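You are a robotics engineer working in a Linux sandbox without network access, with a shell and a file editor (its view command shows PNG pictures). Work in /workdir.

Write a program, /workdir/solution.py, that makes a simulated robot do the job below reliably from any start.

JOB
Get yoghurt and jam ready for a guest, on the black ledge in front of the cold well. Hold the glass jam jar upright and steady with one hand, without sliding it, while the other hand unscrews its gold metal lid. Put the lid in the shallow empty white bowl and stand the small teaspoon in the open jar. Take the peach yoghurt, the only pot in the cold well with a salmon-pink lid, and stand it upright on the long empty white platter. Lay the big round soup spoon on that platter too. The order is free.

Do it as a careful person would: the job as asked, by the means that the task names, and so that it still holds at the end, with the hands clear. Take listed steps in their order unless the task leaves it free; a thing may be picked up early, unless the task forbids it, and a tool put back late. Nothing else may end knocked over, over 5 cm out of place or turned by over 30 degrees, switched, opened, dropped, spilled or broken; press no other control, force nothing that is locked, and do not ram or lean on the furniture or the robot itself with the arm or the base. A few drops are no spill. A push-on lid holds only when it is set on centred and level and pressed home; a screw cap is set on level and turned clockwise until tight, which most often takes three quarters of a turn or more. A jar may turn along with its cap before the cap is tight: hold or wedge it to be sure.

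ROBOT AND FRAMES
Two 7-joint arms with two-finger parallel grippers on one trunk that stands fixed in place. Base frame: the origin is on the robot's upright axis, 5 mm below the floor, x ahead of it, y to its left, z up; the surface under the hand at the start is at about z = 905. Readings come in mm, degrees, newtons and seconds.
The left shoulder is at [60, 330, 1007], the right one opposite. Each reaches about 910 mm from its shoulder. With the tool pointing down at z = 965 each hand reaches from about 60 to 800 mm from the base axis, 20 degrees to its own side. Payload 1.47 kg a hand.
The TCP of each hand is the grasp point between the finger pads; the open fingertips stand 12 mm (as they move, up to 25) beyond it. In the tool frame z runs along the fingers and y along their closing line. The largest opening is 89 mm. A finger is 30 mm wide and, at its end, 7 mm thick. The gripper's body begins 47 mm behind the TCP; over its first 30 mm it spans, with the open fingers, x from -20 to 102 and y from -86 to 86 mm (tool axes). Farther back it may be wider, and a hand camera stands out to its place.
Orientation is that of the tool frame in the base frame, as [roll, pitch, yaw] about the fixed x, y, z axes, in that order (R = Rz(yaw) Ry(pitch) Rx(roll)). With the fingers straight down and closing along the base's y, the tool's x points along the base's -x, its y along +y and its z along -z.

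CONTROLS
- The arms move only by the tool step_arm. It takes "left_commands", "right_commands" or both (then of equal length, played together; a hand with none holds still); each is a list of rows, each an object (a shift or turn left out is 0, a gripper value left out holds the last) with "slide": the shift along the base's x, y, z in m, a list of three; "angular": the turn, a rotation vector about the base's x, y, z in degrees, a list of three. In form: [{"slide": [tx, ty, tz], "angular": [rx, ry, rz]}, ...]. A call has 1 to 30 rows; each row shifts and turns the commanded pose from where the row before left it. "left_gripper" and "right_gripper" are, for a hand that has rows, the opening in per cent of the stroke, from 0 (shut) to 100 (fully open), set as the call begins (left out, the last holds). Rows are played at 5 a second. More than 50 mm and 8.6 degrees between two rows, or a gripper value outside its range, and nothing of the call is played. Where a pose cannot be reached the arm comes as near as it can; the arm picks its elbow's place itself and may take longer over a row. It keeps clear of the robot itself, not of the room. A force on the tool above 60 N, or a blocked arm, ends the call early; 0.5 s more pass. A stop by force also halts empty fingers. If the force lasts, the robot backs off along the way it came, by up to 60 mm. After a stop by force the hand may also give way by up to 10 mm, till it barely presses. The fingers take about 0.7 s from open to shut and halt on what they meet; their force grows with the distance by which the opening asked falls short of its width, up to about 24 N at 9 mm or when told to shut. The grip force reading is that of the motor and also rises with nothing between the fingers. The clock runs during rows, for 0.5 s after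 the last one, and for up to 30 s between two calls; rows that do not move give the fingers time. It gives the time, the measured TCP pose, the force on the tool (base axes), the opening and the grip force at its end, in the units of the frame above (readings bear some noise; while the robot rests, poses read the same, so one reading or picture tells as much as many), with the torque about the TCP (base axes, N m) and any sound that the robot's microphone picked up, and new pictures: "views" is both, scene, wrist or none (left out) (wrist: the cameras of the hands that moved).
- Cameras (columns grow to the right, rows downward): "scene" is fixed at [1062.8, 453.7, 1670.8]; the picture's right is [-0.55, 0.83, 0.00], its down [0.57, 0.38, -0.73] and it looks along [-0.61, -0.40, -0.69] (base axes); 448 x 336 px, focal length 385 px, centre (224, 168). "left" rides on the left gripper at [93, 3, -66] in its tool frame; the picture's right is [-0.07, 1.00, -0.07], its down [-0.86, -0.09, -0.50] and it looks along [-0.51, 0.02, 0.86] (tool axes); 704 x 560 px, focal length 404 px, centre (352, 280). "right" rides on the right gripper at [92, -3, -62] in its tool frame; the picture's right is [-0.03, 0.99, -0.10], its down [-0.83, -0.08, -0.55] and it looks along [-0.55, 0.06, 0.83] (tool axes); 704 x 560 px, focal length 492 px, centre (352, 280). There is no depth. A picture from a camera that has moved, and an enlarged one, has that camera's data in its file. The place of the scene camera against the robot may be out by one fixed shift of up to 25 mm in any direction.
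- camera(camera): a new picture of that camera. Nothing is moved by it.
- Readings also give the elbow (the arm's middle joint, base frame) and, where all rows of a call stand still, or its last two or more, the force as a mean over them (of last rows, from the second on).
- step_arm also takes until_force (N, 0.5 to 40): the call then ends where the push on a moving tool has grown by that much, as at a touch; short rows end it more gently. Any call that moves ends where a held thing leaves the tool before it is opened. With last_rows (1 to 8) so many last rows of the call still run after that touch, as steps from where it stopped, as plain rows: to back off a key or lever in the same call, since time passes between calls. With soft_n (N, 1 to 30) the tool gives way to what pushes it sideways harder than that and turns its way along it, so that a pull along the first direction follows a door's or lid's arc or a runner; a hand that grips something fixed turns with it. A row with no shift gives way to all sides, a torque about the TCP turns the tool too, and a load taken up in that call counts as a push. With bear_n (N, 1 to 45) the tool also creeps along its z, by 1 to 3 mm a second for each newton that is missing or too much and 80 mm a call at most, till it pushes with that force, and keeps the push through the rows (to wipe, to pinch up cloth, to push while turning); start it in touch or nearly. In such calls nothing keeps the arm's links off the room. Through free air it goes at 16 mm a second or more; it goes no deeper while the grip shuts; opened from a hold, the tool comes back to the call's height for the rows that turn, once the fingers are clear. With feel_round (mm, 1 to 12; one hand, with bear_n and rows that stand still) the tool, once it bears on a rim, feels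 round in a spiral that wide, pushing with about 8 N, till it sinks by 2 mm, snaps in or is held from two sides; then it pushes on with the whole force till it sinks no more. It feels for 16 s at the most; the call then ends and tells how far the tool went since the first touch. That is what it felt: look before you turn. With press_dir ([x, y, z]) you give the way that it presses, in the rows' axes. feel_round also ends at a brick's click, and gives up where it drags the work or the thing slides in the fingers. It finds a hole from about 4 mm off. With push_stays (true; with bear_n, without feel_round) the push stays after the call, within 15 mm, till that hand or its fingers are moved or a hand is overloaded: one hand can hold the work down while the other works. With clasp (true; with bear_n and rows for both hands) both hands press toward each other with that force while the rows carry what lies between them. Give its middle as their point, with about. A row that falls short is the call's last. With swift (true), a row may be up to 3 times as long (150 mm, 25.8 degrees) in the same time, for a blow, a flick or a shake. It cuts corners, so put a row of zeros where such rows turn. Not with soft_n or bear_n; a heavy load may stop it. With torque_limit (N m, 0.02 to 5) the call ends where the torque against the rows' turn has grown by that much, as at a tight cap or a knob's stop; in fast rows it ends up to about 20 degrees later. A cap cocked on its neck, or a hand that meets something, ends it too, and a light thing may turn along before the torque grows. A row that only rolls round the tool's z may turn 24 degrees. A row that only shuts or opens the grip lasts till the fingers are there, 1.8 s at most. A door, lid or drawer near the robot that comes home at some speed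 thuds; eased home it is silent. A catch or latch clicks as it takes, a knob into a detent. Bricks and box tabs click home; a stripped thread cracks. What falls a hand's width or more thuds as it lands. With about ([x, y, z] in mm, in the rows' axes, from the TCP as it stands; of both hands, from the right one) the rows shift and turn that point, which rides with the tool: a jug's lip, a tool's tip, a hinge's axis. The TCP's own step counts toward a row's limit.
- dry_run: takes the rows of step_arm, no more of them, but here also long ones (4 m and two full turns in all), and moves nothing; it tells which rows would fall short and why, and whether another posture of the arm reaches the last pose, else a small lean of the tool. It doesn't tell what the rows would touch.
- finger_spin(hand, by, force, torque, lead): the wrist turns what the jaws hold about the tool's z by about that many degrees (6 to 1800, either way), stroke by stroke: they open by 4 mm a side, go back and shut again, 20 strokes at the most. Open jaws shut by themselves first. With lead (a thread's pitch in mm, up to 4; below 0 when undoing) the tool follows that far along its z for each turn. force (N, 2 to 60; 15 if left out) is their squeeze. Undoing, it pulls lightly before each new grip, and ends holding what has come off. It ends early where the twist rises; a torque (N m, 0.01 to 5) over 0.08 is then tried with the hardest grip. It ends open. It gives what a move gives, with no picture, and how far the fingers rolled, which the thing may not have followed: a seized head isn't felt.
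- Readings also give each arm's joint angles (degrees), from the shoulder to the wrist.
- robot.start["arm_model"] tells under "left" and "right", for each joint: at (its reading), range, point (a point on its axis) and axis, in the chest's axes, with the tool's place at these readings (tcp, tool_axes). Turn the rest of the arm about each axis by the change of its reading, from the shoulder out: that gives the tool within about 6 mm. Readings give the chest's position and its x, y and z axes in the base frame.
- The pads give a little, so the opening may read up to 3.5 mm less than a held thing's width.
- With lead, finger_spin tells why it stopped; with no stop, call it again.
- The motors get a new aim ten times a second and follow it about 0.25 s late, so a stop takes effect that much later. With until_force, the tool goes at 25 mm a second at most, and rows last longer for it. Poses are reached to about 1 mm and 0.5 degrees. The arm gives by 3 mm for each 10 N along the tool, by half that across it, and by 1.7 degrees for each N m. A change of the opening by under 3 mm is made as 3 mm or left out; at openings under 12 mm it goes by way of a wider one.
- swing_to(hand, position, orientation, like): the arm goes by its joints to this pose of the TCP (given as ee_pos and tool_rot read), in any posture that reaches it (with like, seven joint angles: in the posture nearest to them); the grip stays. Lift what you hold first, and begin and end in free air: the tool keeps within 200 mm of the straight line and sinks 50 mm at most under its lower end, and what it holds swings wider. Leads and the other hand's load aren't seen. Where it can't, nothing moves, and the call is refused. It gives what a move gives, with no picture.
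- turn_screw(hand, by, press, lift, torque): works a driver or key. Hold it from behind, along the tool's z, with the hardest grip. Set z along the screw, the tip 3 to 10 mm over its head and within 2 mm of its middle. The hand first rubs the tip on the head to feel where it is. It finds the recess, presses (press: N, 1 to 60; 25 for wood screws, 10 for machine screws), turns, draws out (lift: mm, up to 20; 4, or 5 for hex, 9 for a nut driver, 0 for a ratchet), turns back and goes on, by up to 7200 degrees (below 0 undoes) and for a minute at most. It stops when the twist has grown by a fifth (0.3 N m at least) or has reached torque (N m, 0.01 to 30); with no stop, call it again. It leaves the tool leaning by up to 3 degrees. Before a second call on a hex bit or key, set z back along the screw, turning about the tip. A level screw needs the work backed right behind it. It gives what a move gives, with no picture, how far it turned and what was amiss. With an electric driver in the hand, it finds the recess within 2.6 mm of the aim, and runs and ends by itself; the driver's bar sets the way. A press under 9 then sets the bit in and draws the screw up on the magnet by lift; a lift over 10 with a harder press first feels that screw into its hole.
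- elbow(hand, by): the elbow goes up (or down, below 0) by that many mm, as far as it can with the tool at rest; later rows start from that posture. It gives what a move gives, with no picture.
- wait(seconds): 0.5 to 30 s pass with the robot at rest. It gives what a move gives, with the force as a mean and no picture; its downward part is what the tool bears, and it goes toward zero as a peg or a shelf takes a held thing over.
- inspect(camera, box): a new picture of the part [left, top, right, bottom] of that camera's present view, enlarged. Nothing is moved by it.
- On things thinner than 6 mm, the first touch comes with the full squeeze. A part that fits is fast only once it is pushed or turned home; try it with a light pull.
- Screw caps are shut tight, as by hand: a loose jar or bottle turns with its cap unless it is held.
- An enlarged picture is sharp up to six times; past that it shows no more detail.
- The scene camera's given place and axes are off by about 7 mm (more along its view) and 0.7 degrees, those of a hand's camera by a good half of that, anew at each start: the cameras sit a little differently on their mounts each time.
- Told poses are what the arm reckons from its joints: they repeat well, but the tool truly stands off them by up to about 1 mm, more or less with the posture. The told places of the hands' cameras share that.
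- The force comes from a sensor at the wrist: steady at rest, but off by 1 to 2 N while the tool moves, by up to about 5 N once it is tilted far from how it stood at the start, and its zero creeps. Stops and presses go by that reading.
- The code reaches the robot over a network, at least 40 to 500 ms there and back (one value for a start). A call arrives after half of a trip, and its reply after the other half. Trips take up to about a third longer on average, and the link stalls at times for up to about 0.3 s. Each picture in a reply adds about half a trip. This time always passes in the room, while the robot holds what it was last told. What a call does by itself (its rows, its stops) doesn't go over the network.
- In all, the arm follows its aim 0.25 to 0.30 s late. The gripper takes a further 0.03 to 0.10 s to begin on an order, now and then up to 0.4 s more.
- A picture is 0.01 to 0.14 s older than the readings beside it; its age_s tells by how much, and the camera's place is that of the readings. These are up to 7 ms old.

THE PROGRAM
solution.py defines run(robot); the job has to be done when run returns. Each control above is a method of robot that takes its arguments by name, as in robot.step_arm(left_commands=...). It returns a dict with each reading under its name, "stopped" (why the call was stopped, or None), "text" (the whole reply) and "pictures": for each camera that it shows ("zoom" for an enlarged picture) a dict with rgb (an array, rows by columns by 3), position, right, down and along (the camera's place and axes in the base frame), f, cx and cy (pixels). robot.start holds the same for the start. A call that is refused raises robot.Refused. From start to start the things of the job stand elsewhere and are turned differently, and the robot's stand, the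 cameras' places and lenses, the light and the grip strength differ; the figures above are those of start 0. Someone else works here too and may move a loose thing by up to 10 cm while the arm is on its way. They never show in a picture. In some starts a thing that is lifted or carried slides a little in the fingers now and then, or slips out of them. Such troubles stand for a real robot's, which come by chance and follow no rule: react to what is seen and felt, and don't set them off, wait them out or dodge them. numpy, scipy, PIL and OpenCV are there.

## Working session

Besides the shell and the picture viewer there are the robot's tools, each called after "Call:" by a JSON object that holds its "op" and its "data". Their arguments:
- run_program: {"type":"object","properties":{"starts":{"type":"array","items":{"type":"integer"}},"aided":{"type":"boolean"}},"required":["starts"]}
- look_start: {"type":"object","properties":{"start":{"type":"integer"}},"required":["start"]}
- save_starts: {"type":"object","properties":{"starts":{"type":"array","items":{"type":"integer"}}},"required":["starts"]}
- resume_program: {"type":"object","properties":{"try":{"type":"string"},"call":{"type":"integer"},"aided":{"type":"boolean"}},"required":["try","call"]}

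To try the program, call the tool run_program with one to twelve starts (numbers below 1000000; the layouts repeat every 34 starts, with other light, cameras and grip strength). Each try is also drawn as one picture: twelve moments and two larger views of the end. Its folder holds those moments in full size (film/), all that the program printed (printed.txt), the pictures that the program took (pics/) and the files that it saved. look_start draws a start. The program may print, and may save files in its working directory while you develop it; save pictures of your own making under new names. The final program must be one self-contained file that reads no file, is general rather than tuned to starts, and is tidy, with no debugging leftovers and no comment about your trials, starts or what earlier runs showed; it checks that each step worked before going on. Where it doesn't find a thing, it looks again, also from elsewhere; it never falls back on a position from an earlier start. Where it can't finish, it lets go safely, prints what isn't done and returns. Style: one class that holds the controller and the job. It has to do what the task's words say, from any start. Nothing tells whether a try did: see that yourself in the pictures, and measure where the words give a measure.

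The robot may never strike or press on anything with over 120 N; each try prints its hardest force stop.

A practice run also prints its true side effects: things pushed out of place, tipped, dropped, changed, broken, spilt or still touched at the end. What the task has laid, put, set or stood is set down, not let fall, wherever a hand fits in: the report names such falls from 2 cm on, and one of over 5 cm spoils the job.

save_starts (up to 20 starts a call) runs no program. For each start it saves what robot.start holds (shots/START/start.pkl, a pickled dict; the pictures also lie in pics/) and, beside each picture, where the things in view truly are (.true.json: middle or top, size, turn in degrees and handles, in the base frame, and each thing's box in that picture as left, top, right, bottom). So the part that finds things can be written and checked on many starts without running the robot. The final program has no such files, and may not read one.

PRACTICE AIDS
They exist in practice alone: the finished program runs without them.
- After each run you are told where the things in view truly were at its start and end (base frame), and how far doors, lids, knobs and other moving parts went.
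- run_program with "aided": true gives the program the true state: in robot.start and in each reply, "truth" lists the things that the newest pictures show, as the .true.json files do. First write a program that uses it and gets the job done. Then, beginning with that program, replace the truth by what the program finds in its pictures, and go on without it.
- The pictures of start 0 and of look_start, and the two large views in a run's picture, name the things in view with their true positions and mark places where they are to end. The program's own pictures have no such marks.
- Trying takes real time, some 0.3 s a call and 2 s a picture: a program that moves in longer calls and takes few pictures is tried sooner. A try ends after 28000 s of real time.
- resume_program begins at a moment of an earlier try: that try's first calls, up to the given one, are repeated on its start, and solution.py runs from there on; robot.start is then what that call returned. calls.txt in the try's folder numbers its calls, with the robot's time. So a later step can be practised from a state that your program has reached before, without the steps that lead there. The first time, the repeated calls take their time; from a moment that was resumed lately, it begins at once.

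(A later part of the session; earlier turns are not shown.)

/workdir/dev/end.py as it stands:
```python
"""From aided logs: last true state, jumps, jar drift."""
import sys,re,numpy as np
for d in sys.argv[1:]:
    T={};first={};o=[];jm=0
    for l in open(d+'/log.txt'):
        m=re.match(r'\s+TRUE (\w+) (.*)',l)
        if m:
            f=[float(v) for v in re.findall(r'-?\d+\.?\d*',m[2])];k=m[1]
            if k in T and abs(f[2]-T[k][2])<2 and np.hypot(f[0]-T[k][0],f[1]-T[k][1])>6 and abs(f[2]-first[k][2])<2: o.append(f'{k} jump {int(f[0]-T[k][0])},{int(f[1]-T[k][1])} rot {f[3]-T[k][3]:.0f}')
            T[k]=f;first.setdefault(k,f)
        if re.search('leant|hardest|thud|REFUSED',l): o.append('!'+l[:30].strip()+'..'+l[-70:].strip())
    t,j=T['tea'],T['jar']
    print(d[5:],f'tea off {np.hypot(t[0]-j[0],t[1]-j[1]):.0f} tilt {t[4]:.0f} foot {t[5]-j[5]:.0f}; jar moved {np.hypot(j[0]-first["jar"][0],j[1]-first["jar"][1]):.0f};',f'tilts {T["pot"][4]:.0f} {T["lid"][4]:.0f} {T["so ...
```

Call:
{"op": "run_program", "data": {"starts": [114,115,116,117,118,119,120,121,122,123,124], "aided": true}}

```text
start 114: the program ran to its end; ended at 511 s after 302 calls; force stops 0; side effects: none; picture: runs/025_start114/film.png
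truly, at the start (base frame, mm): apricot jam jar middle [530.0, 96.0, 948.0], turned 44.0 degrees; lid middle [530.0, 96.0, 996.0], turned 44.0 degrees; teaspoon middle [555.0, -236.0, 904.0], turned 52.0 degrees; jam top [530.0, 96.0, 901.0], turned 44.0 degrees; peach yoghurt pot middle [807.0, -225.0, 800.0], turned -13.0 degrees; spare platter middle [503.0, 371.0, 907.0], turned -82.0 degrees; soup spoon middle [360.0, 249.0, 906.0], turned -79.0 degrees; fridge switch middle [352.0, -82.0, 789.0], turned to 10.0 degrees (shut -10.0, open 10.0); fridge thermostat middle [352.0, -167.0, 787.0], turned to -25.0 degrees (shut -75.0, open 75.0); cold well thermostat middle [309.0, 351.0, 787.0], turned to -25.0 degrees (shut -75.0, open 75.0)
truly, at the end (base frame, mm): apricot jam jar middle [530.0, 96.0, 948.0], turned 44.0 degrees; lid middle [526.0, -457.0, 910.0], turned -1.0 degrees; jam top [530.0, 96.0, 901.0], turned 44.0 degrees; peach yoghurt pot middle [516.0, 280.0, 934.0], turned 2.0 degrees; spare platter middle [503.0, 371.0, 907.0], turned -82.0 degrees; soup spoon middle [482.0, 403.0, 910.0], turned -82.0 degrees; spare bowl middle [524.0, -458.0, 922.0], turned -58.0 degrees; foil lid middle [516.0, 278.0, 967.0], its own corners [[491.0, 253.0, 967.0], [543.0, 255.0, 967.0], [541.0, 307.0, 967.0], [490.0, 305.0, 967.0]], 100% lying open
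truly, parts that move: fridge switch turns from -10 (shut) to 10 (open) degrees: 10 at the start, 10 to 10 on the way, 10 at the end; fridge thermostat turns from -75 (shut) to 75 (open) degrees: -25 at the start, -25 to -25 on the way, -25 at the end; cold well thermostat turns from -75 (shut) to 75 (open) degrees: -25 at the start, -25 to -25 on the way, -25 at the end; kitchen scale tare button slides from 0 (shut) to 2 (open) mm: -0 at the start, -0 to -0 on the way, -0 at the end
the teaspoon didn't get to the jar
the teaspoon slipped out of the right hand
the teaspoon isn't where it was

start 115: the program ran to its end; ended at 466 s after 229 calls; force stops 0; side effects: none; picture: runs/025_start115/film.png
truly, at the start (base frame, mm): apricot jam jar middle [344.0, -124.0, 945.0], turned 144.0 degrees; lid middle [344.0, -124.0, 994.0], turned 168.0 degrees; spare bowl top [434.0, -476.0, 900.0], turned 101.0 degrees; teaspoon middle [289.0, -387.0, 901.0], turned 83.0 degrees; jam top [344.0, -124.0, 898.0], turned 144.0 degrees; peach yoghurt pot middle [715.0, -325.0, 797.0], turned -24.0 degrees; spare platter middle [513.0, 187.0, 904.0], turned -104.0 degrees; soup spoon middle [349.0, 110.0, 903.0], turned -99.0 degrees; spare bowl middle [434.0, -476.0, 919.0], turned 101.0 degrees; fridge thermostat middle [280.0, -180.0, 784.0], turned to -25.0 degrees (shut -75.0, open 75.0); fridge switch middle [297.0, -97.0, 787.0], turned to 10.0 degrees (shut -10.0, open 10.0)
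truly, at the end (base frame, mm): apricot jam jar middle [344.0, -125.0, 945.0], turned 144.0 degrees; lid middle [433.0, -477.0, 907.0], turned 129.0 degrees; spare bowl top [434.0, -476.0, 900.0], turned 101.0 degrees; teaspoon middle [346.0, -123.0, 961.0], turned -85.0 degrees; jam top [344.0, -125.0, 898.0], turned 144.0 degrees; peach yoghurt pot middle [493.0, 98.0, 931.0], turned -25.0 degrees; spare platter middle [513.0, 187.0, 904.0], turned -104.0 degrees; soup spoon middle [506.0, 224.0, 907.0], turned -104.0 degrees; spare bowl middle [434.0, -476.0, 919.0], turned 101.0 degrees; kitchen scale tare button middle [571.0, -572.0, 913.0], slid to -0.0 (shut 0.0, open 2.0); side plate middle [530.0, 803.0, 935.0], turned -101.0 degrees; side plate middle [530.0, 803.0, 929.0], turned -106.0 degrees; side plate middle [530.0, 803.0, 922.0], turned -95.0 degrees; cereal bowl middle [542.0, -799.0, 928.0], turned -146.0 degrees; side plate middle [530.0, 803.0, 916.0], turned -94.0 degrees; side plate middle [530.0, 803.0, 910.0], turned -100.0 degrees
truly, parts that move: fridge thermostat turns from -75 (shut) to 75 (open) degrees: -25 at the start, -25 to -25 on the way, -25 at the end; fridge switch turns from -10 (shut) to 10 (open) degrees: 10 at the start, 10 to 10 on the way, 10 at the end; kitchen scale tare button slides from 0 (shut) to 2 (open) mm: -0 at the start, -0 to -0 on the way, -0 at the end; glass cupboard drawer slides from 0 (shut) to 475 (open) mm: 0 at the start, 0 to 0 on the way, 0 at the end

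start 116: the program ran to its end; ended at 499 s after 310 calls; force stops 0; side effects: none; picture: runs/025_start116/film.png
truly, at the start (base frame, mm): apricot jam jar middle [426.0, 191.0, 946.0], turned -175.0 degrees; lid middle [426.0, 191.0, 995.0], turned -97.0 degrees; spare bowl top [468.0, -332.0, 900.0], turned 62.0 degrees; teaspoon middle [320.0, -271.0, 902.0], turned -120.0 degrees; jam top [426.0, 191.0, 898.0], turned -175.0 degrees; peach yoghurt pot middle [702.0, -317.0, 797.0], turned -23.0 degrees; spare platter middle [525.0, 411.0, 905.0], turned -99.0 degrees; soup spoon middle [344.0, 256.0, 904.0], turned -90.0 degrees; fridge switch middle [278.0, -101.0, 787.0], turned to 10.0 degrees (shut -10.0, open 10.0); cold well thermostat middle [307.0, 333.0, 785.0], turned to -25.0 degrees (shut -75.0, open 75.0); spare bowl middle [468.0, -332.0, 919.0], turned 62.0 degrees
truly, at the end (base frame, mm): apricot jam jar middle [427.0, 191.0, 946.0], turned -175.0 degrees; lid middle [468.0, -333.0, 907.0], turned 142.0 degrees; spare bowl top [468.0, -333.0, 900.0], turned 61.0 degrees; teaspoon middle [428.0, 192.0, 961.0], turned -66.0 degrees; jam top [427.0, 191.0, 898.0], turned -175.0 degrees; peach yoghurt pot middle [510.0, 321.0, 931.0], turned -37.0 degrees; spare platter middle [525.0, 411.0, 905.0], turned -99.0 degrees; soup spoon middle [514.0, 450.0, 908.0], turned -83.0 degrees; spare bowl middle [468.0, -333.0, 919.0], turned 61.0 degrees; foil lid middle [509.0, 319.0, 965.0], its own corners [[474.0, 316.0, 965.0], [515.0, 284.0, 965.0], [546.0, 326.0, 965.0], [505.0, 357.0, 965.0]], 100% lying open; side plate middle [485.0, 805.0, 935.0], turned -100.0 degrees; side plate middle [485.0, 805.0, 929.0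], turned -105.0 degrees; side plate middle [485.0, 805.0, 923.0], turned -93.0 degrees; kitchen scale middle [584.0, -562.0, 903.0], turned -107.0 degrees; side plate middle [485.0, 805.0, 917.0], turned -92.0 degrees; side plate middle [485.0, 805.0, 911.0], turned -99.0 degrees
truly, parts that move: fridge switch turns from -10 (shut) to 10 (open) degrees: 10 at the start, 10 to 10 on the way, 10 at the end; cold well thermostat turns from -75 (shut) to 75 (open) degrees: -25 at the start, -25 to -25 on the way, -25 at the end; kitchen scale tare button slides from 0 (shut) to 2 (open) mm: -0 at the start, -0 to -0 on the way, -0 at the end
the teaspoon isn't where it was
the teaspoon isn't where it was

start 117: the program ran to its end; ended at 455 s after 234 calls; force stops 0; side effects: none; picture: runs/025_start117/film.png
truly, at the start (base frame, mm): apricot jam jar middle [438.0, -217.0, 951.0], turned 49.0 degrees; lid middle [438.0, -217.0, 999.0], turned 73.0 degrees; spare bowl top [430.0, -467.0, 906.0], turned 88.0 degrees; teaspoon middle [577.0, -369.0, 907.0], turned -110.0 degrees; jam top [438.0, -217.0, 904.0], turned 49.0 degrees; peach yoghurt pot middle [782.0, -270.0, 803.0], turned -16.0 degrees; spare platter middle [533.0, 92.0, 910.0], turned 93.0 degrees; soup spoon middle [378.0, -2.0, 909.0], turned -90.0 degrees; spare bowl middle [430.0, -467.0, 924.0], turned 88.0 degrees; kitchen scale tare button middle [663.0, -530.0, 919.0], slid to -0.0 (shut 0.0, open 2.0); kitchen scale middle [764.0, -513.0, 909.0], turned -113.0 degrees; cereal bowl middle [708.0, -711.0, 934.0], turned -59.0 degrees
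truly, at the end (base frame, mm): apricot jam jar middle [439.0, -216.0, 951.0], turned 51.0 degrees; lid middle [430.0, -466.0, 913.0], turned 35.0 degrees; spare bowl top [429.0, -466.0, 906.0], turned 88.0 degrees; jam top [439.0, -216.0, 904.0], turned 51.0 degrees; peach yoghurt pot middle [537.0, 0.0, 937.0], turned 0.0 degrees; spare platter middle [533.0, 92.0, 910.0], turned 93.0 degrees; soup spoon middle [517.0, 127.0, 913.0], turned -87.0 degrees; spare bowl middle [429.0, -466.0, 924.0], turned 88.0 degrees; cooling switch middle [318.0, 415.0, 792.0], turned to 10.0 degrees (shut -10.0, open 10.0)
truly, parts that move: kitchen scale tare button slides from 0 (shut) to 2 (open) mm: -0 at the start, -0 to -0 on the way, -0 at the end; fridge switch turns from -10 (shut) to 10 (open) degrees: 10 at the start, 10 to 10 on the way, 10 at the end; fridge thermostat turns from -75 (shut) to 75 (open) degrees: -25 at the start, -25 to -25 on the way, -25 at the end; glass cupboard drawer slides from 0 (shut) to 475 (open) mm: 0 at the start, 0 to 0 on the way, 0 at the end; cooling switch turns from -10 (shut) to 10 (open) degrees: 10 at the start, 10 to 10 on the way, 10 at the end

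start 118: the program ran to its end; ended at 626 s after 327 calls; force stops 0; side effects: none; picture: runs/025_start118/film.png
truly, at the start (base frame, mm): apricot jam jar middle [388.0, -251.0, 958.0], turned 62.0 degrees; lid middle [388.0, -251.0, 1007.0], turned 127.0 degrees; spare bowl top [451.0, -515.0, 913.0], turned -83.0 degrees; teaspoon middle [375.0, -385.0, 914.0], turned -5.0 degrees; jam top [388.0, -251.0, 911.0], turned 62.0 degrees; peach yoghurt pot middle [724.0, -346.0, 810.0], turned -23.0 degrees; spare platter middle [481.0, -15.0, 917.0], turned -95.0 degrees; soup spoon middle [336.0, -83.0, 916.0], turned 94.0 degrees; spare bowl middle [451.0, -515.0, 932.0], turned -83.0 degrees; kitchen scale tare button middle [634.0, -636.0, 926.0], slid to -0.0 (shut 0.0, open 2.0); fridge switch middle [300.0, -129.0, 800.0], turned to 10.0 degrees (shut -10.0, open 10.0); foil lid middle [655.0, -57.0, 838.0], its own corners [[631.0, -56.0, 823.0], [645.0, -74.0, 863.0], [680.0, -58.0, 854.0], [665.0, -41.0, 816.0]], 64% lying open; foil lid middle [657.0, -27.0, 832.0], its own corners [[638.0, -6.0, 826.0], [640.0, -52.0, 823.0], [676.0, -48.0, 839.0], [672.0, -4.0, 841.0]], 100% lying open; cream cheese portion middle [658.0, -64.0, 834.0], turned -48.0 degrees; fridge thermostat middle [285.0, -213.0, 797.0], turned to -25.0 degrees (shut -75.0, open 75.0); kitchen scale middle [708.0, -565.0, 916.0], turned -79.0 degrees
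truly, at the end (base frame, mm): apricot jam jar middle [388.0, -251.0, 958.0], turned 62.0 degrees; lid middle [453.0, -515.0, 920.0], turned 8.0 degrees; spare bowl top [451.0, -514.0, 913.0], turned -82.0 degrees; teaspoon middle [389.0, -250.0, 974.0], turned -111.0 degrees; jam top [388.0, -251.0, 911.0], turned 62.0 degrees; peach yoghurt pot middle [471.0, -107.0, 944.0], turned -23.0 degrees; spare platter middle [481.0, -15.0, 917.0], turned -95.0 degrees; soup spoon middle [470.0, 21.0, 920.0], turned 85.0 degrees; spare bowl middle [451.0, -514.0, 932.0], turned -82.0 degrees; side plate middle [507.0, 777.0, 948.0], turned -100.0 degrees; side plate middle [507.0, 777.0, 942.0], turned -105.0 degrees; side plate middle [507.0, 777.0, 935.0], turned -93.0 degrees; side plate middle [508.0, 777.0, 929.0], turned -92.0 degrees; side plate middle [508.0, 777.0, 923.0], turned -99.0 degrees; side plate middle [507.0, 777.0, 917.0], turned -113.0 degrees
truly, parts that move: kitchen scale tare button slides from 0 (shut) to 2 (open) mm: -0 at the start, -0 to -0 on the way, -0 at the end; fridge switch turns from -10 (shut) to 10 (open) degrees: 10 at the start, 10 to 10 on the way, 10 at the end; fridge thermostat turns from -75 (shut) to 75 (open) degrees: -25 at the start, -25 to -25 on the way, -25 at the end; cold well thermostat turns from -75 (shut) to 75 (open) degrees: -25 at the start, -25 to -25 on the way, -25 at the end; glass cupboard drawer slides from 0 (shut) to 475 (open) mm: 0 at the start, 0 to 0 on the way, 0 at the end
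the teaspoon slipped out of the right hand
the teaspoon didn't get to the jar
the teaspoon slipped out of the right hand
the teaspoon didn't get to the jar
the teaspoon slipped out of the right hand
the teaspoon didn't get to the jar

start 119: the program ran to its end; ended at 430 s after 231 calls; force stops 0; side effects: none; picture: runs/025_start119/film.png
truly, at the start (base frame, mm): apricot jam jar middle [520.0, -142.0, 958.0], turned -78.0 degrees; lid middle [520.0, -142.0, 1006.0], turned -13.0 degrees; spare bowl top [352.0, -502.0, 912.0], turned -113.0 degrees; teaspoon middle [366.0, -324.0, 913.0], turned 85.0 degrees; jam top [520.0, -142.0, 910.0], turned -78.0 degrees; peach yoghurt pot middle [703.0, -277.0, 809.0], turned -19.0 degrees; spare platter middle [454.0, 174.0, 917.0], turned 96.0 degrees; soup spoon middle [317.0, 49.0, 915.0], turned -101.0 degrees; spare bowl middle [352.0, -502.0, 931.0], turned -113.0 degrees; foil lid middle [614.0, 6.0, 838.0], its own corners [[590.0, 5.0, 822.0], [605.0, -11.0, 862.0], [639.0, 7.0, 853.0], [623.0, 22.0, 815.0]], 64% lying open; foil lid middle [614.0, 36.0, 832.0], its own corners [[593.0, 56.0, 825.0], [599.0, 11.0, 822.0], [634.0, 17.0, 838.0], [627.0, 60.0, 841.0]], 100% lying open; foil lid middle [594.0, -36.0, 834.0], its own corners [[566.0, -40.0, 835.0], [603.0, -64.0, 843.0], [622.0, -32.0, 832.0], [586.0, -9.0, 826.0]], 100% lying open; kitchen scale middle [594.0, -518.0, 915.0], turned -52.0 degrees; fridge thermostat middle [256.0, -176.0, 796.0], turned to -25.0 degrees (shut -75.0, open 75.0); cream cheese portion middle [617.0, 0.0, 833.0], turned -44.0 degrees; fridge switch middle [264.0, -91.0, 799.0], turned to 10.0 degrees (shut -10.0, open 10.0)
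truly, at the end (base frame, mm): apricot jam jar middle [520.0, -142.0, 958.0], turned -78.0 degrees; lid middle [351.0, -503.0, 919.0], turned -134.0 degrees; spare bowl top [352.0, -503.0, 912.0], turned -113.0 degrees; teaspoon middle [525.0, -130.0, 978.0], turned -116.0 degrees; peach yoghurt pot middle [462.0, 81.0, 943.0], turned -4.0 degrees; spare platter middle [454.0, 174.0, 917.0], turned 96.0 degrees; soup spoon middle [435.0, 208.0, 919.0], turned -99.0 degrees; spare bowl middle [352.0, -503.0, 931.0], turned -113.0 degrees; side plate middle [408.0, 827.0, 947.0], turned -96.0 degrees; side plate middle [408.0, 828.0, 941.0], turned -101.0 degrees; side plate middle [408.0, 827.0, 935.0], turned -89.0 degrees; side plate middle [408.0, 827.0, 928.0], turned -88.0 degrees; side plate middle [408.0, 828.0, 922.0], turned -95.0 degrees; cereal bowl middle [532.0, -738.0, 938.0], turned -31.0 degrees; side plate middle [408.0, 827.0, 916.0], turned -109.0 degrees; kitchen scale middle [594.0, -518.0, 915.0], turned -52.0 degrees
truly, parts that move: fridge thermostat turns from -75 (shut) to 75 (open) degrees: -25 at the start, -25 to -25 on the way, -25 at the end; fridge switch turns from -10 (shut) to 10 (open) degrees: 10 at the start, 10 to 10 on the way, 10 at the end; kitchen scale tare button slides from 0 (shut) to 2 (open) mm: -0 at the start, -0 to -0 on the way, -0 at the end; glass cupboard drawer slides from 0 (shut) to 475 (open) mm: 0 at the start, 0 to 0 on the way, 0 at the end

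start 120: the program ran to its end; ended at 428 s after 254 calls; force stops 0; side effects: none; picture: runs/025_start120/film.png
truly, at the start (base frame, mm): apricot jam jar middle [345.0, -228.0, 948.0], turned 97.0 degrees; lid middle [345.0, -228.0, 996.0], turned 99.0 degrees; spare bowl top [317.0, -562.0, 903.0], turned 17.0 degrees; teaspoon middle [447.0, -341.0, 904.0], turned 73.0 degrees; peach yoghurt pot middle [683.0, -337.0, 800.0], turned -22.0 degrees; spare platter middle [420.0, 267.0, 907.0], turned -75.0 degrees; soup spoon middle [343.0, -61.0, 906.0], turned -89.0 degrees; spare bowl middle [317.0, -562.0, 922.0], turned 17.0 degrees; foil lid middle [587.0, -90.0, 824.0], its own corners [[558.0, -93.0, 826.0], [594.0, -119.0, 833.0], [615.0, -88.0, 823.0], [579.0, -63.0, 816.0]], 100% lying open; foil lid middle [609.0, -49.0, 828.0], its own corners [[585.0, -49.0, 813.0], [599.0, -66.0, 852.0], [633.0, -50.0, 843.0], [618.0, -33.0, 806.0]], 64% lying open; foil lid middle [610.0, -19.0, 822.0], its own corners [[591.0, 1.0, 816.0], [593.0, -44.0, 813.0], [629.0, -40.0, 829.0], [625.0, 4.0, 831.0]], 100% lying open; cream cheese portion middle [611.0, -56.0, 824.0], turned -47.0 degrees; foil lid middle [616.0, -89.0, 825.0], its own corners [[605.0, -104.0, 847.0], [631.0, -67.0, 841.0], [628.0, -75.0, 803.0], [603.0, -110.0, 810.0]], 21% lying open; cream cheese portion middle [623.0, -94.0, 825.0], turned 54.0 degrees; foil lid middle [612.0, -59.0, 808.0], its own corners [[583.0, -62.0, 808.0], [619.0, -84.0, 825.0], [640.0, -55.0, 809.0], [604.0, -35.0, 793.0]], 100% lying open; butter portion middle [630.0, 37.0, 811.0], turned -8.0 degrees
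truly, at the end (base frame, mm): apricot jam jar middle [346.0, -228.0, 948.0], turned 97.0 degrees; lid middle [316.0, -560.0, 910.0], turned 60.0 degrees; spare bowl top [316.0, -561.0, 903.0], turned 17.0 degrees; jam top [346.0, -228.0, 901.0], turned 97.0 degrees; peach yoghurt pot middle [442.0, 177.0, 934.0], turned 23.0 degrees; spare platter middle [420.0, 267.0, 907.0], turned -75.0 degrees; soup spoon middle [396.0, 297.0, 910.0], turned -91.0 degrees; spare bowl middle [316.0, -561.0, 922.0], turned 17.0 degrees; cereal bowl middle [508.0, -808.0, 929.0], turned -51.0 degrees; kitchen scale middle [598.0, -617.0, 906.0], turned -112.0 degrees
truly, parts that move: kitchen scale tare button slides from 0 (shut) to 2 (open) mm: -0 at the start, -0 to -0 on the way, -0 at the end; fridge thermostat turns from -75 (shut) to 75 (open) degrees: -25 at the start, -25 to -25 on the way, -25 at the end; fridge switch turns from -10 (shut) to 10 (open) degrees: 10 at the start, 10 to 10 on the way, 10 at the end

start 121: the program ran to its end; ended at 413 s after 221 calls; force stops 0; side effects: none; picture: runs/025_start121/film.png
truly, at the start (base frame, mm): apricot jam jar middle [387.0, -129.0, 942.0], turned 165.0 degrees; lid middle [387.0, -129.0, 991.0], turned -117.0 degrees; spare bowl top [381.0, -488.0, 897.0], turned 5.0 degrees; teaspoon middle [429.0, -235.0, 898.0], turned 175.0 degrees; peach yoghurt pot middle [689.0, -301.0, 794.0], turned -22.0 degrees; spare platter middle [445.0, 114.0, 901.0], turned -94.0 degrees; soup spoon middle [293.0, 73.0, 900.0], turned 93.0 degrees; spare bowl middle [381.0, -488.0, 916.0], turned 5.0 degrees; fridge thermostat middle [248.0, -177.0, 781.0], turned to -25.0 degrees (shut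 -75.0, open 75.0); fridge switch middle [261.0, -92.0, 784.0], turned to 10.0 degrees (shut -10.0, open 10.0); foil lid middle [592.0, -54.0, 818.0], its own corners [[564.0, -57.0, 820.0], [600.0, -83.0, 827.0], [621.0, -52.0, 817.0], [585.0, -27.0, 810.0]], 100% lying open
truly, at the end (base frame, mm): apricot jam jar middle [387.0, -130.0, 942.0], turned 165.0 degrees; lid middle [382.0, -488.0, 904.0], turned 122.0 degrees; spare bowl top [381.0, -487.0, 897.0], turned 5.0 degrees; jam top [387.0, -130.0, 895.0], turned 165.0 degrees; peach yoghurt pot middle [439.0, 22.0, 928.0], turned -22.0 degrees; spare platter middle [445.0, 114.0, 901.0], turned -94.0 degrees; soup spoon middle [433.0, 149.0, 904.0], turned 101.0 degrees; spare bowl middle [381.0, -487.0, 916.0], turned 5.0 degrees; kitchen scale tare button middle [552.0, -584.0, 910.0], slid to -0.0 (shut 0.0, open 2.0)
truly, parts that move: fridge thermostat turns from -75 (shut) to 75 (open) degrees: -25 at the start, -25 to -25 on the way, -25 at the end; fridge switch turns from -10 (shut) to 10 (open) degrees: 10 at the start, 10 to 10 on the way, 10 at the end; kitchen scale tare button slides from 0 (shut) to 2 (open) mm: -0 at the start, -0 to -0 on the way, -0 at the end

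start 122: the program ran to its end; ended at 414 s after 239 calls; force stops 0; side effects: none; picture: runs/025_start122/film.png
truly, at the start (base frame, mm): apricot jam jar middle [544.0, -41.0, 942.0], turned 82.0 degrees; lid middle [544.0, -41.0, 990.0], turned 82.0 degrees; spare bowl top [445.0, -177.0, 897.0], turned 89.0 degrees; teaspoon middle [460.0, 65.0, 898.0], turned -89.0 degrees; jam top [544.0, -41.0, 895.0], turned 82.0 degrees; peach yoghurt pot middle [711.0, -346.0, 794.0], turned -25.0 degrees; spare platter middle [516.0, 314.0, 901.0], turned -97.0 degrees; soup spoon middle [384.0, 291.0, 900.0], turned -106.0 degrees; spare bowl middle [445.0, -177.0, 916.0], turned 89.0 degrees; fridge switch middle [294.0, -115.0, 783.0], turned to 10.0 degrees (shut -10.0, open 10.0); cold well thermostat middle [337.0, 318.0, 781.0], turned to -25.0 degrees (shut -75.0, open 75.0); foil lid middle [628.0, -95.0, 818.0], its own corners [[599.0, -95.0, 820.0], [633.0, -124.0, 827.0], [656.0, -94.0, 816.0], [622.0, -67.0, 810.0]], 100% lying open; cooling switch middle [354.0, 401.0, 783.0], turned to 10.0 degrees (shut -10.0, open 10.0); foil lid middle [657.0, -95.0, 819.0], its own corners [[645.0, -109.0, 841.0], [673.0, -74.0, 835.0], [670.0, -82.0, 797.0], [643.0, -115.0, 804.0]], 21% lying open; foil lid middle [652.0, -55.0, 822.0], its own corners [[628.0, -53.0, 807.0], [641.0, -71.0, 846.0], [677.0, -57.0, 837.0], [662.0, -39.0, 800.0]], 64% lying open
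truly, at the end (base frame, mm): apricot jam jar middle [544.0, -41.0, 942.0], turned 82.0 degrees; lid middle [445.0, -178.0, 904.0], turned 71.0 degrees; spare bowl top [445.0, -178.0, 897.0], turned 89.0 degrees; teaspoon middle [545.0, -41.0, 958.0], turned 168.0 degrees; peach yoghurt pot middle [506.0, 222.0, 928.0], turned -7.0 degrees; spare platter middle [516.0, 314.0, 901.0], turned -97.0 degrees; soup spoon middle [506.0, 351.0, 904.0], turned -112.0 degrees; side plate middle [499.0, 722.0, 932.0], turned -110.0 degrees; side plate middle [499.0, 723.0, 925.0], turned -115.0 degrees; side plate middle [499.0, 723.0, 919.0], turned -104.0 degrees; side plate middle [499.0, 723.0, 913.0], turned -103.0 degrees; side plate middle [499.0, 723.0, 907.0], turned -109.0 degrees; side plate middle [499.0, 723.0, 901.0], turned -123.0 degrees; kitchen scale middle [610.0, -645.0, 900.0], turned -95.0 degrees; cereal bowl middle [563.0, -791.0, 926.0], turned -97.0 degrees
truly, parts that move: fridge switch turns from -10 (shut) to 10 (open) degrees: 10 at the start, 10 to 10 on the way, 10 at the end; cold well thermostat turns from -75 (shut) to 75 (open) degrees: -25 at the start, -25 to -25 on the way, -25 at the end; cooling switch turns from -10 (shut) to 10 (open) degrees: 10 at the start, 10 to 10 on the way, 10 at the end; kitchen scale tare button slides from 0 (shut) to 2 (open) mm: -0 at the start, -0 to -0 on the way, -0 at the end; fridge thermostat turns from -75 (shut) to 75 (open) degrees: -25 at the start, -25 to -25 on the way, -25 at the end

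start 123: the program ran to its end; ended at 427 s after 257 calls; force stops 0; side effects: none; picture: runs/025_start123/film.png
truly, at the start (base frame, mm): apricot jam jar middle [589.0, -171.0, 961.0], turned 170.0 degrees; lid middle [589.0, -171.0, 1010.0], turned -124.0 degrees; spare bowl top [536.0, -412.0, 915.0], turned -81.0 degrees; teaspoon middle [457.0, -212.0, 916.0], turned 161.0 degrees; jam top [589.0, -171.0, 913.0], turned 170.0 degrees; peach yoghurt pot middle [794.0, -171.0, 812.0], turned -13.0 degrees; spare platter middle [518.0, 314.0, 920.0], turned -83.0 degrees; soup spoon middle [417.0, -60.0, 919.0], turned 174.0 degrees; fridge switch middle [338.0, -33.0, 802.0], turned to 10.0 degrees (shut -10.0, open 10.0); spare bowl middle [536.0, -412.0, 934.0], turned -81.0 degrees; fridge thermostat middle [339.0, -118.0, 799.0], turned to -25.0 degrees (shut -75.0, open 75.0); foil lid middle [659.0, 57.0, 837.0], its own corners [[632.0, 50.0, 838.0], [671.0, 30.0, 846.0], [687.0, 64.0, 835.0], [648.0, 82.0, 829.0]], 100% lying open; foil lid middle [675.0, 101.0, 841.0], its own corners [[651.0, 98.0, 826.0], [668.0, 83.0, 865.0], [699.0, 105.0, 856.0], [682.0, 118.0, 819.0]], 64% lying open; foil lid middle [671.0, 131.0, 835.0], its own corners [[649.0, 148.0, 828.0], [659.0, 104.0, 825.0], [694.0, 114.0, 841.0], [682.0, 156.0, 844.0]], 100% lying open; cream cheese portion middle [679.0, 95.0, 837.0], turned -37.0 degrees; cream cheese portion middle [674.0, 132.0, 827.0], turned -75.0 degrees
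truly, at the end (base frame, mm): apricot jam jar middle [588.0, -172.0, 961.0], turned 170.0 degrees; lid middle [536.0, -413.0, 922.0], turned 115.0 degrees; spare bowl top [536.0, -413.0, 915.0], turned -81.0 degrees; jam top [588.0, -172.0, 913.0], turned 170.0 degrees; peach yoghurt pot middle [533.0, 227.0, 946.0], turned -17.0 degrees; spare platter middle [518.0, 314.0, 920.0], turned -83.0 degrees; soup spoon middle [498.0, 346.0, 923.0], turned 114.0 degrees; spare bowl middle [536.0, -413.0, 934.0], turned -81.0 degrees
truly, parts that move: fridge switch turns from -10 (shut) to 10 (open) degrees: 10 at the start, 10 to 10 on the way, 10 at the end; fridge thermostat turns from -75 (shut) to 75 (open) degrees: -25 at the start, -25 to -25 on the way, -25 at the end; kitchen scale tare button slides from 0 (shut) to 2 (open) mm: -0 at the start, -0 to -0 on the way, -0 at the end; cooling switch turns from -10 (shut) to 10 (open) degrees: 10 at the start, 10 to 10 on the way, 10 at the end; cold well thermostat turns from -75 (shut) to 75 (open) degrees: -25 at the start, -25 to -25 on the way, -25 at the end; glass cupboard drawer slides from 0 (shut) to 475 (open) mm: 0 at the start, 0 to 0 on the way, 0 at the end
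the soup spoon isn't where it was

start 124: the program ran to its end; ended at 714 s after 344 calls; force stops 0; side effects: none; picture: runs/025_start124/film.png
truly, at the start (base frame, mm): apricot jam jar middle [465.0, -173.0, 942.0], turned -179.0 degrees; lid middle [465.0, -173.0, 990.0], turned -179.0 degrees; spare bowl top [411.0, -343.0, 897.0], turned 156.0 degrees; teaspoon middle [473.0, -54.0, 898.0], turned -180.0 degrees; peach yoghurt pot middle [717.0, -307.0, 794.0], turned -17.0 degrees; spare platter middle [440.0, 304.0, 901.0], turned -89.0 degrees; soup spoon middle [306.0, 252.0, 900.0], turned -95.0 degrees; spare bowl middle [411.0, -343.0, 916.0], turned 156.0 degrees; butter portion middle [630.0, 124.0, 811.0], turned -46.0 degrees; butter portion middle [610.0, 139.0, 791.0], turned 85.0 degrees; foil lid middle [620.0, 4.0, 816.0], its own corners [[600.0, 23.0, 810.0], [606.0, -22.0, 807.0], [641.0, -15.0, 823.0], [633.0, 28.0, 825.0]], 100% lying open; butter portion middle [631.0, 161.0, 804.0], turned 110.0 degrees; butter portion middle [621.0, 97.0, 792.0], turned 111.0 degrees; foil lid middle [622.0, -26.0, 822.0], its own corners [[597.0, -27.0, 807.0], [613.0, -43.0, 846.0], [646.0, -24.0, 837.0], [630.0, -9.0, 800.0]], 64% lying open; butter portion middle [637.0, 61.0, 805.0], turned -3.0 degrees; butter portion middle [641.0, 133.0, 797.0], turned 162.0 degrees
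truly, at the end (base frame, mm): apricot jam jar middle [465.0, -173.0, 942.0], turned -179.0 degrees; lid middle [413.0, -344.0, 904.0], turned 143.0 degrees; spare bowl top [412.0, -344.0, 897.0], turned 156.0 degrees; teaspoon middle [465.0, -172.0, 958.0], turned -91.0 degrees; peach yoghurt pot middle [717.0, -307.0, 794.0], turned -17.0 degrees; spare platter middle [440.0, 304.0, 901.0], turned -89.0 degrees; soup spoon middle [425.0, 339.0, 904.0], turned -90.0 degrees; side plate middle [395.0, 790.0, 932.0], turned -94.0 degrees; side plate middle [395.0, 790.0, 925.0], turned -99.0 degrees; side plate middle [395.0, 790.0, 919.0], turned -87.0 degrees; spare bowl middle [412.0, -344.0, 916.0], turned 156.0 degrees; side plate middle [395.0, 790.0, 913.0], turned -87.0 degrees; side plate middle [395.0, 790.0, 907.0], turned -93.0 degrees; side plate middle [395.0, 790.0, 901.0], turned -107.0 degrees; kitchen scale middle [612.0, -574.0, 900.0], turned -79.0 degrees
truly, parts that move: kitchen scale tare button slides from 0 (shut) to 2 (open) mm: -0 at the start, -0 to -0 on the way, -0 at the end; fridge thermostat turns from -75 (shut) to 75 (open) degrees: -25 at the start, -25 to -25 on the way, -25 at the end
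no hand has a way to the pot
no hand has a way to the pot
no hand has a way to the pot
no hand has a way to the pot
no hand has a way to the pot
no hand has a way to the pot
no hand has a way to the pot
no hand has a way to the pot
no hand has a way to the pot
no hand has a way to the pot
not done: the pot hasn't been brought to the platter
```

```bash
cd /workdir && python3 dev/end.py runs/025* | cut -c1-200; grep -e '^POTS' -e '^NOTE pot' -e '^COUNTER' -e '^TROUBLE' -e "^CAL" runs/025_start124/log.txt | head -40 | cut -c1-150
```

```text
025_start114 tea off 4 tilt 121 foot 2; jar moved 1; tilts 0 0 4 !186 deliver/carry/move r 10  t..eld thing left the tool; the commanded pose is now the measured one'] tea jump 24,-32 rot 25
025_start115 tea off 3 tilt 66 foot 0; jar moved 1; tilts 0 0 1
025_start116 tea off 2 tilt 66 foot 0; jar moved 0; tilts 1 0 0 tea jump 22,-45 rot 2
025_start117 tea off 0 tilt 66 foot -1; jar moved 2; tilts 0 0 1
025_start118 tea off 1 tilt 65 foot 0; jar moved 0; tilts 0 0 1
025_start119 tea off 13 tilt 79 foot 2; jar moved 0; tilts 0 0 0
025_start120 tea off 12 tilt 77 foot 2; jar moved 0; tilts 0 0 1
025_start121 tea off 1 tilt 65 foot 0; jar moved 1; tilts 0 0 0
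025_start122 tea off 1 tilt 66 foot 0; jar moved 0; tilts 0 0 1
025_start123 tea off 0 tilt 65 foot 0; jar moved 0; tilts 1 0 16 soup jump 52,55 rot 4
025_start124 tea off 1 tilt 66 foot -1; jar moved 0; tilts 0 0 1
CAL 891.5472752632656 283 {'left': array([-0.24169453,  1.20505997,  2.77953163, -0.41597847,  0.43881139,
COUNTER 0.75 248 558 -376
POTS [ 793. -234.  765.] 0.68 [-15, -18, -17]
POTS [ 937. -313.  767.] 0.82 [-10, -19]
POTS [ 717. -305.  764.] 0.85 [14, 11, 11]
POTS [ 721. -231.  763.] 0.93 [43, 39, 37]
POTS [ 868. -236.  763.] 0.87 [39, 38, 37]
POTS [ 865. -310.  764.] 0.89 [43, 39, 38, 37]
POTS [ 792. -308.  764.] 0.91 [38, 38, 37]
POTS [ 941. -239.  765.] 0.94 [38, 38, 37]
NOTE pot [ 717.2 -304.9  764.5] 0.0 0.987 0.85
TROUBLE no hand has a way to the pot
POTS [ 795. -232.  761.] 0.89 [-20, -13, -19]
POTS [ 870. -236.  760.] 0.91 [38, 38]
POTS [ 718. -305.  761.] 0.93 [10, 10, 12]
POTS [ 720. -230.  761.] 0.96 [37, 36, 38]
POTS [ 867. -310.  762.] 0.97 [38, 38]
POTS [ 792. -308.  762.] 0.97 [38, 37, 39]
NOTE pot [ 717.7 -305.1  761.3] 0.0 0.986 0.93
TROUBLE no hand has a way to the pot
POTS [ 795. -232.  761.] 0.89 [-20, -11, -19]
POTS [ 870. -235.  761.] 0.9 [38, 39]
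POTS [ 718. -305.  762.] 0.93 [10, 10, 12]
POTS [ 720. -230.  762.] 0.96 [38, 36, 38]
POTS [ 866. -310.  762.] 0.96 [38, 39]
POTS [ 792. -307.  763.] 0.97 [37, 37, 39]
NOTE pot [ 717.7 -304.8  761.9] 0.0 0.984 0.93
TROUBLE no hand has a way to the pot
POTS [ 795. -232.  761.] 0.89 [-20, -12, -19]
POTS [ 718. -305.  761.] 0.92 [10, 10, 12]
POTS [ 870. -236.  761.] 0.92 [38, 38]
POTS [ 720. -230.  761.] 0.95 [37, 36, 38]
POTS [ 866. -310.  762.] 0.97 [38, 39]
POTS [ 792. -308.  762.] 0.97 [37, 37, 39]
NOTE pot [ 717.7 -304.9  761.2] 0.0 0.986 0.92
TROUBLE no hand has a way to the pot
POTS [ 756. -269.  762.] 0.5 [18]
POTS [ 795. -232.  761.] 0.87 [-19, -13, -19]
POTS [ 870. -236.  761.] 0.9 [38, 38]
POTS [ 718. -305.  762.] 0.93 [10, 10, 12]
```

View /workdir/runs/025_start114/film.png

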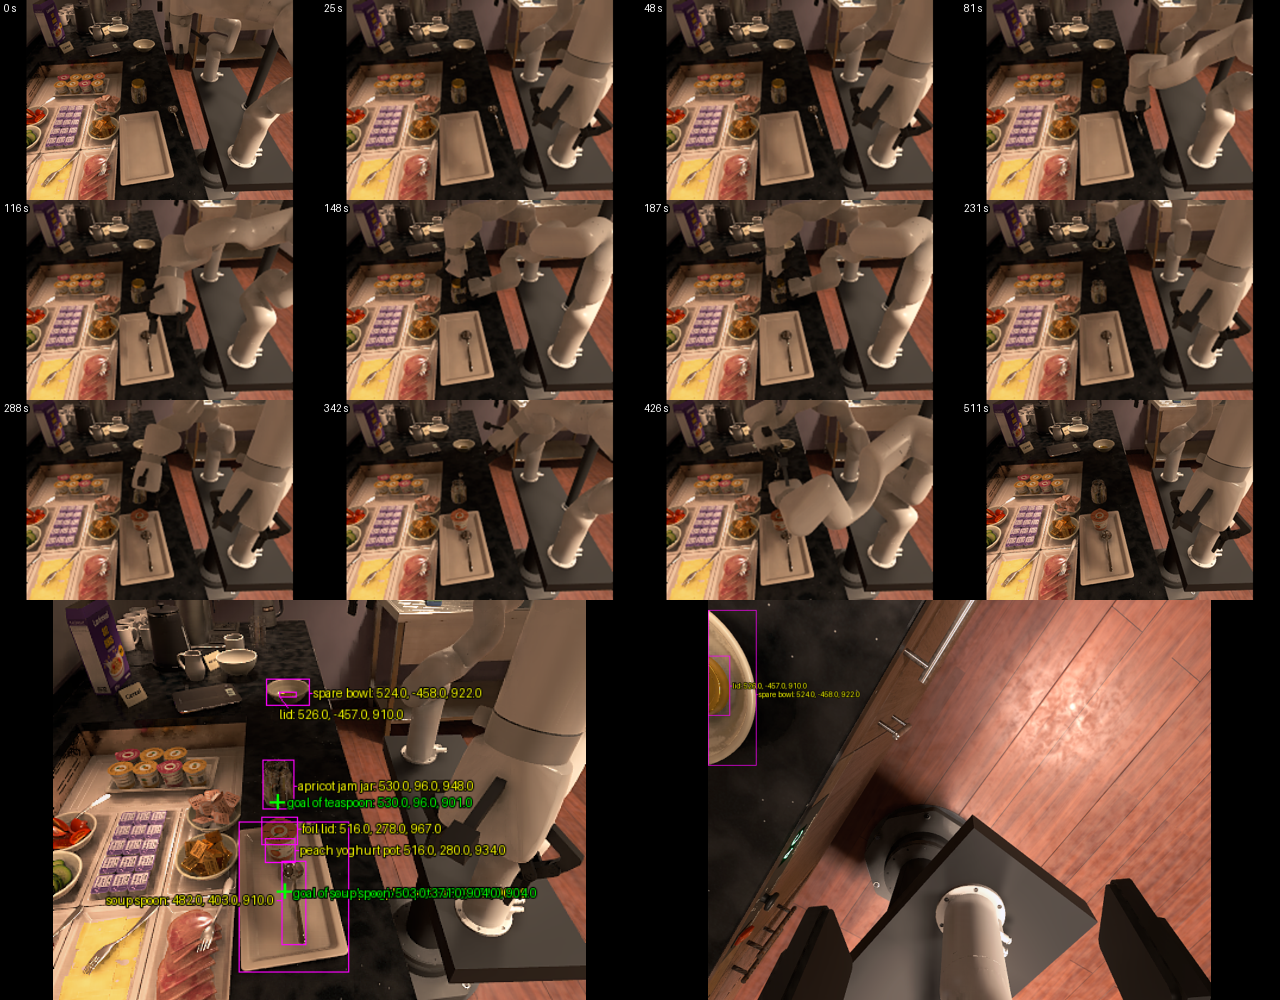

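```bash
cd /workdir && cat dev/end.py dev/mont.py; ls runs/025_start124/pics | grep png | sed -n '18,34p' | tr '\n' ' '; ls runs/025_start114/pics | grep png | tail -10 | tr '\n' ' '; ls runs/025_start123/pics | grep png | tail -4 | tr '\n' ' '
```

```text
"""From aided logs: last true state, jumps, jar drift."""
import sys,re,numpy as np
for d in sys.argv[1:]:
    T={};first={};o=[];jm=0
    for l in open(d+'/log.txt'):
        m=re.match(r'\s+TRUE (\w+) (.*)',l)
        if m:
            f=[float(v) for v in re.findall(r'-?\d+\.?\d*',m[2])];k=m[1]
            if k in T and abs(f[2]-T[k][2])<2 and np.hypot(f[0]-T[k][0],f[1]-T[k][1])>6 and abs(f[2]-first[k][2])<2: o.append(f'{k} jump {int(f[0]-T[k][0])},{int(f[1]-T[k][1])} rot {f[3]-T[k][3]:.0f}')
            T[k]=f;first.setdefault(k,f)
        if re.search('leant|hardest|thud|REFUSED',l): o.append('!'+l[:30].strip()+'..'+l[-70:].strip())
    t,j=T['tea'],T['jar']
    print(d[5:],f'tea off {np.hypot(t[0]-j[0],t[1]-j[1]):.0f} tilt {t[4]:.0f} foot {t[5]-j[5]:.0f}; jar moved {np.hypot(j[0]-first["jar"][0],j[1]-first["jar"][1]):.0f};',f'tilts {T["pot"][4]:.0f} {T["lid"][4]:.0f} {T["soup"][4]:.0f}',*o)
import sys,cv2,numpy as np
def mont(files,out,cols,scale=1.0):
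    ims=[cv2.imread(f) if isinstance(f,str) else f for f in files]
    h=max(i.shape[0] for i in ims);w=max(i.shape[1] for i in ims)
    rows=(len(ims)+cols-1)//cols
    M=np.zeros((rows*h,cols*w,3),np.uint8)
    for k,i in enumerate(ims):
        i=i.copy()
        if isinstance(files[k],str): cv2.putText(i,files[k][-32:],(3,14),0,0.5,(0,255,0),1)
        M[k//cols*h:k//cols*h+i.shape[0],k%cols*w:k%cols*w+i.shape[1]]=i
    if scale!=1: M=cv2.resize(M,None,fx=scale,fy=scale,interpolation=cv2.INTER_AREA if scale<1 else cv2.INTER_CUBIC)
    cv2.imwrite(out,M)
if __name__=='__main__':
    mont(sys.argv[4:],sys.argv[1],int(sys.argv[2]),float(sys.argv[3]))
077_left.png 082_left.png 094_right.png 098_right.png 148_right.png 155_right.png 159_right.png 166_right.png 170_right.png 173_right.png 179_right.png 182_right.png 185_right.png 191_right.png 194_right.png 198_right.png 203_right.png 307_left.png 311_left.png 314_left.png 318_left.png 324_right.png 327_right.png 330_right.png 335_left.png 338_left.png 341_left.png 283_right.png 288_left.png 291_left.png 295_left.png 
```

```bash
cd /workdir && a=$(ls runs/025_start114/pics/*.png | tail -9 | head -1); b=$(ls runs/025_start123/pics/*.png | tail -2 | head -1); python3 dev/mont.py pics/m1.png 3 0.75 $a $b runs/025_start124/pics/159_right.png; ls runs/025_start114/pics/*.png | tail -12
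```

```text
runs/025_start114/pics/299_left.png
runs/025_start114/pics/303_left.png
runs/025_start114/pics/307_left.png
runs/025_start114/pics/311_left.png
runs/025_start114/pics/314_left.png
runs/025_start114/pics/318_left.png
runs/025_start114/pics/324_right.png
runs/025_start114/pics/327_right.png
runs/025_start114/pics/330_right.png
runs/025_start114/pics/335_left.png
runs/025_start114/pics/338_left.png
runs/025_start114/pics/341_left.png
```

View /workdir/pics/m1.png

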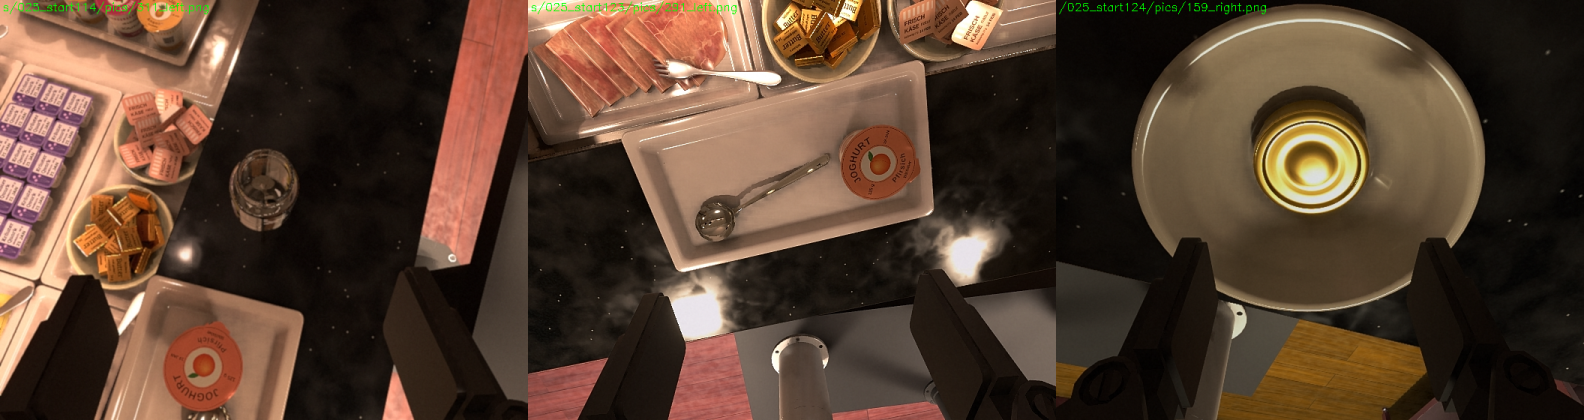

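```bash
cd /workdir && python3 dev/mont.py pics/m1.png 3 0.75 runs/025_start114/pics/307_left.png runs/025_start124/pics/166_right.png runs/025_start124/pics/170_right.png; grep "TRUE tea" runs/025_start114/log.txt | tail -4; sed -n 1,60p dev/mock.py
```

```text
      TRUE tea [525, 101, 1001] -64.0 109 [933.0, 1070.0] [[522.0, 107.0, 1020.0]]
      TRUE tea [525, 101, 985] -63.0 109 [916.0, 1053.0] [[523.0, 107.0, 1003.0]]
      TRUE tea [525, 101, 981] -63.0 109 [912.0, 1049.0] [[523.0, 107.0, 999.0]]
      TRUE tea [527, 100, 962] -62.0 121 [899.0, 1026.0] [[522.0, 109.0, 979.0]]
"""Kinematic stand-in: checks the planner alone. usage: mock.py first last [jitter seed]"""
import sys,os,json,pickle,time,io,contextlib
os.environ['OMP_NUM_THREADS']=os.environ['OPENBLAS_NUM_THREADS']='1'
sys.path.insert(0,'/workdir')
import solution as S
from solution import *
class Mock:
    class Refused(Exception): pass
    def __init__(s,k):
        s.start=pickle.load(open(f'/workdir/shots/{k}/start.pkl','rb'));s.st={a:b for a,b in s.start.items() if a!='pictures'}
        s.arm={h:read_arm_model(s.start,h) for h in SIDE};s.q={h:np.radians(s.start[h+'_joint angles']) for h in SIDE};s.n=0;s.mingap=99
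        s.start={**s.start,**s.out()}
    def out(s,text=''):
        for h in SIDE:
            p,r=forward(s.arm[h],s.q[h])[:2]
            s.st.update({h+'_ee_pos':p[0],h+'_tool_rot':Rotation.from_matrix(r[0]).as_euler('xyz',degrees=True),h+'_joint angles':np.degrees(s.q[h])})
        s.n+=1
        return {**s.st,'stopped':None,'text':text}
    def wait(s,**k): return s.out()
    def dry_run(s,**k): return {'text':''}
    def swing_to(s,hand,like,**k): s.q[hand]=np.radians(like);return s.out()
    def step_arm(s,**k):
        h='left' if 'left_commands' in k else 'right';p,r=(x[0] for x in forward(s.arm[h],s.q[h])[:2]);t=''
        if h+'_gripper' in k: s.st[h+'_width']=k[h+'_gripper']*.89 or s.w;s.st[h+'_grasp_force']=0 if k[h+'_gripper'] else 25
        for row in k[h+'_commands']:
            p=p+1000*np.array(row.get('slide',[0,0,0]));r=turn(row.get('angular',[0,0,0]))@r
            q,ok=inverse(s.arm[h],s.q[h],(p,r),12);s.q[h]=q[0]
            if not ok[0]: t='out of reach';S.log('UNREACH',h,p.round())
        return s.out(t)
N={'apricot jam jar':'jar','lid':'lid','teaspoon':'teaspoon','peach yoghurt pot':'pot','spare platter':'platter','soup spoon':'soup spoon','spare bowl':'bowl'}
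class B(Breakfast):
    def snapshot(s,hand): return None
    def confirm(s,*a): pass
    def locate(s,n):
        if n in s.lost: S.log("LOOKED",n,len(s.look_around(s.places[n].foot))) if n!="teaspoon" else 0;s.lost.discard(n)
    def look_over(s): [s.look_around(s.places[n].foot) for n in ("jar","bowl","platter")]
    def close_on(s,hand,name,w=0):
        s.robot.w={'jar':70,'lid':61,'pot':69}.get(name,8);super().close_on(hand,name)
    def survey(s):
        S.log('SWEEP',len(s.sweep()))
        T={};A=[]
        for c in ('scene','left','right'):
            for t in json.load(open(f'/workdir/shots/{s.k}/pics/000_{c}.true.json'))['things']:
                if 'centre' in t and t['name'] in N: T[N[t['name']]]=t
        if 'lid' not in T: T['lid']=dict(T['jar'],foot_top_z=[T['jar']['foot_top_z'][0]+93])
        s.table=T['lid']['foot_top_z'][0]-93;pot=np.array(T['pot']['centre']);h=T['pot']['yaw']+16+2
        if s.k in HEAD: h=HEAD[s.k]
        ahead,left=toward(h)[:2],toward(h+90)[:2];rear=pot[:2]@ahead-155;front=rear-288;end=pot[:2]@left-120
        s.room={"ledge": Block(ahead * (front + rear) / 2, h, ((rear - front) / 2, 2000), 0, s.table),
            "counter": Block(ahead * (rear + 400) + left * (end - 800), h, (400, 800), 0, s.table + 20),
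            "well": Block(ahead * (rear + 400), h, (400, 2000), 0, s.table - 45)}
        T.setdefault('bowl',dict(centre=[430,-520],yaw=0,foot_top_z=[s.table]))
        for i,j in product(range(4),range(2)):
            if i+j: s.room[f'p{i}{j}']=Block(pot[:2]+74.3*(i*ahead+j*left),0,36,36,s.table-64,0.15)
        for n,t in T.items():
            if n!='jar': s.note(n,Place(SHAPES[n],at(t['centre'],t['foot_top_z'][0]),t['yaw'],1,1))
        if s.k in REAL:
            import re
            for l in open(REAL[s.k]+'/log.txt'):
                f=[float(v) for v in re.findall(r'-?\d+\.?\d*',l)]
```

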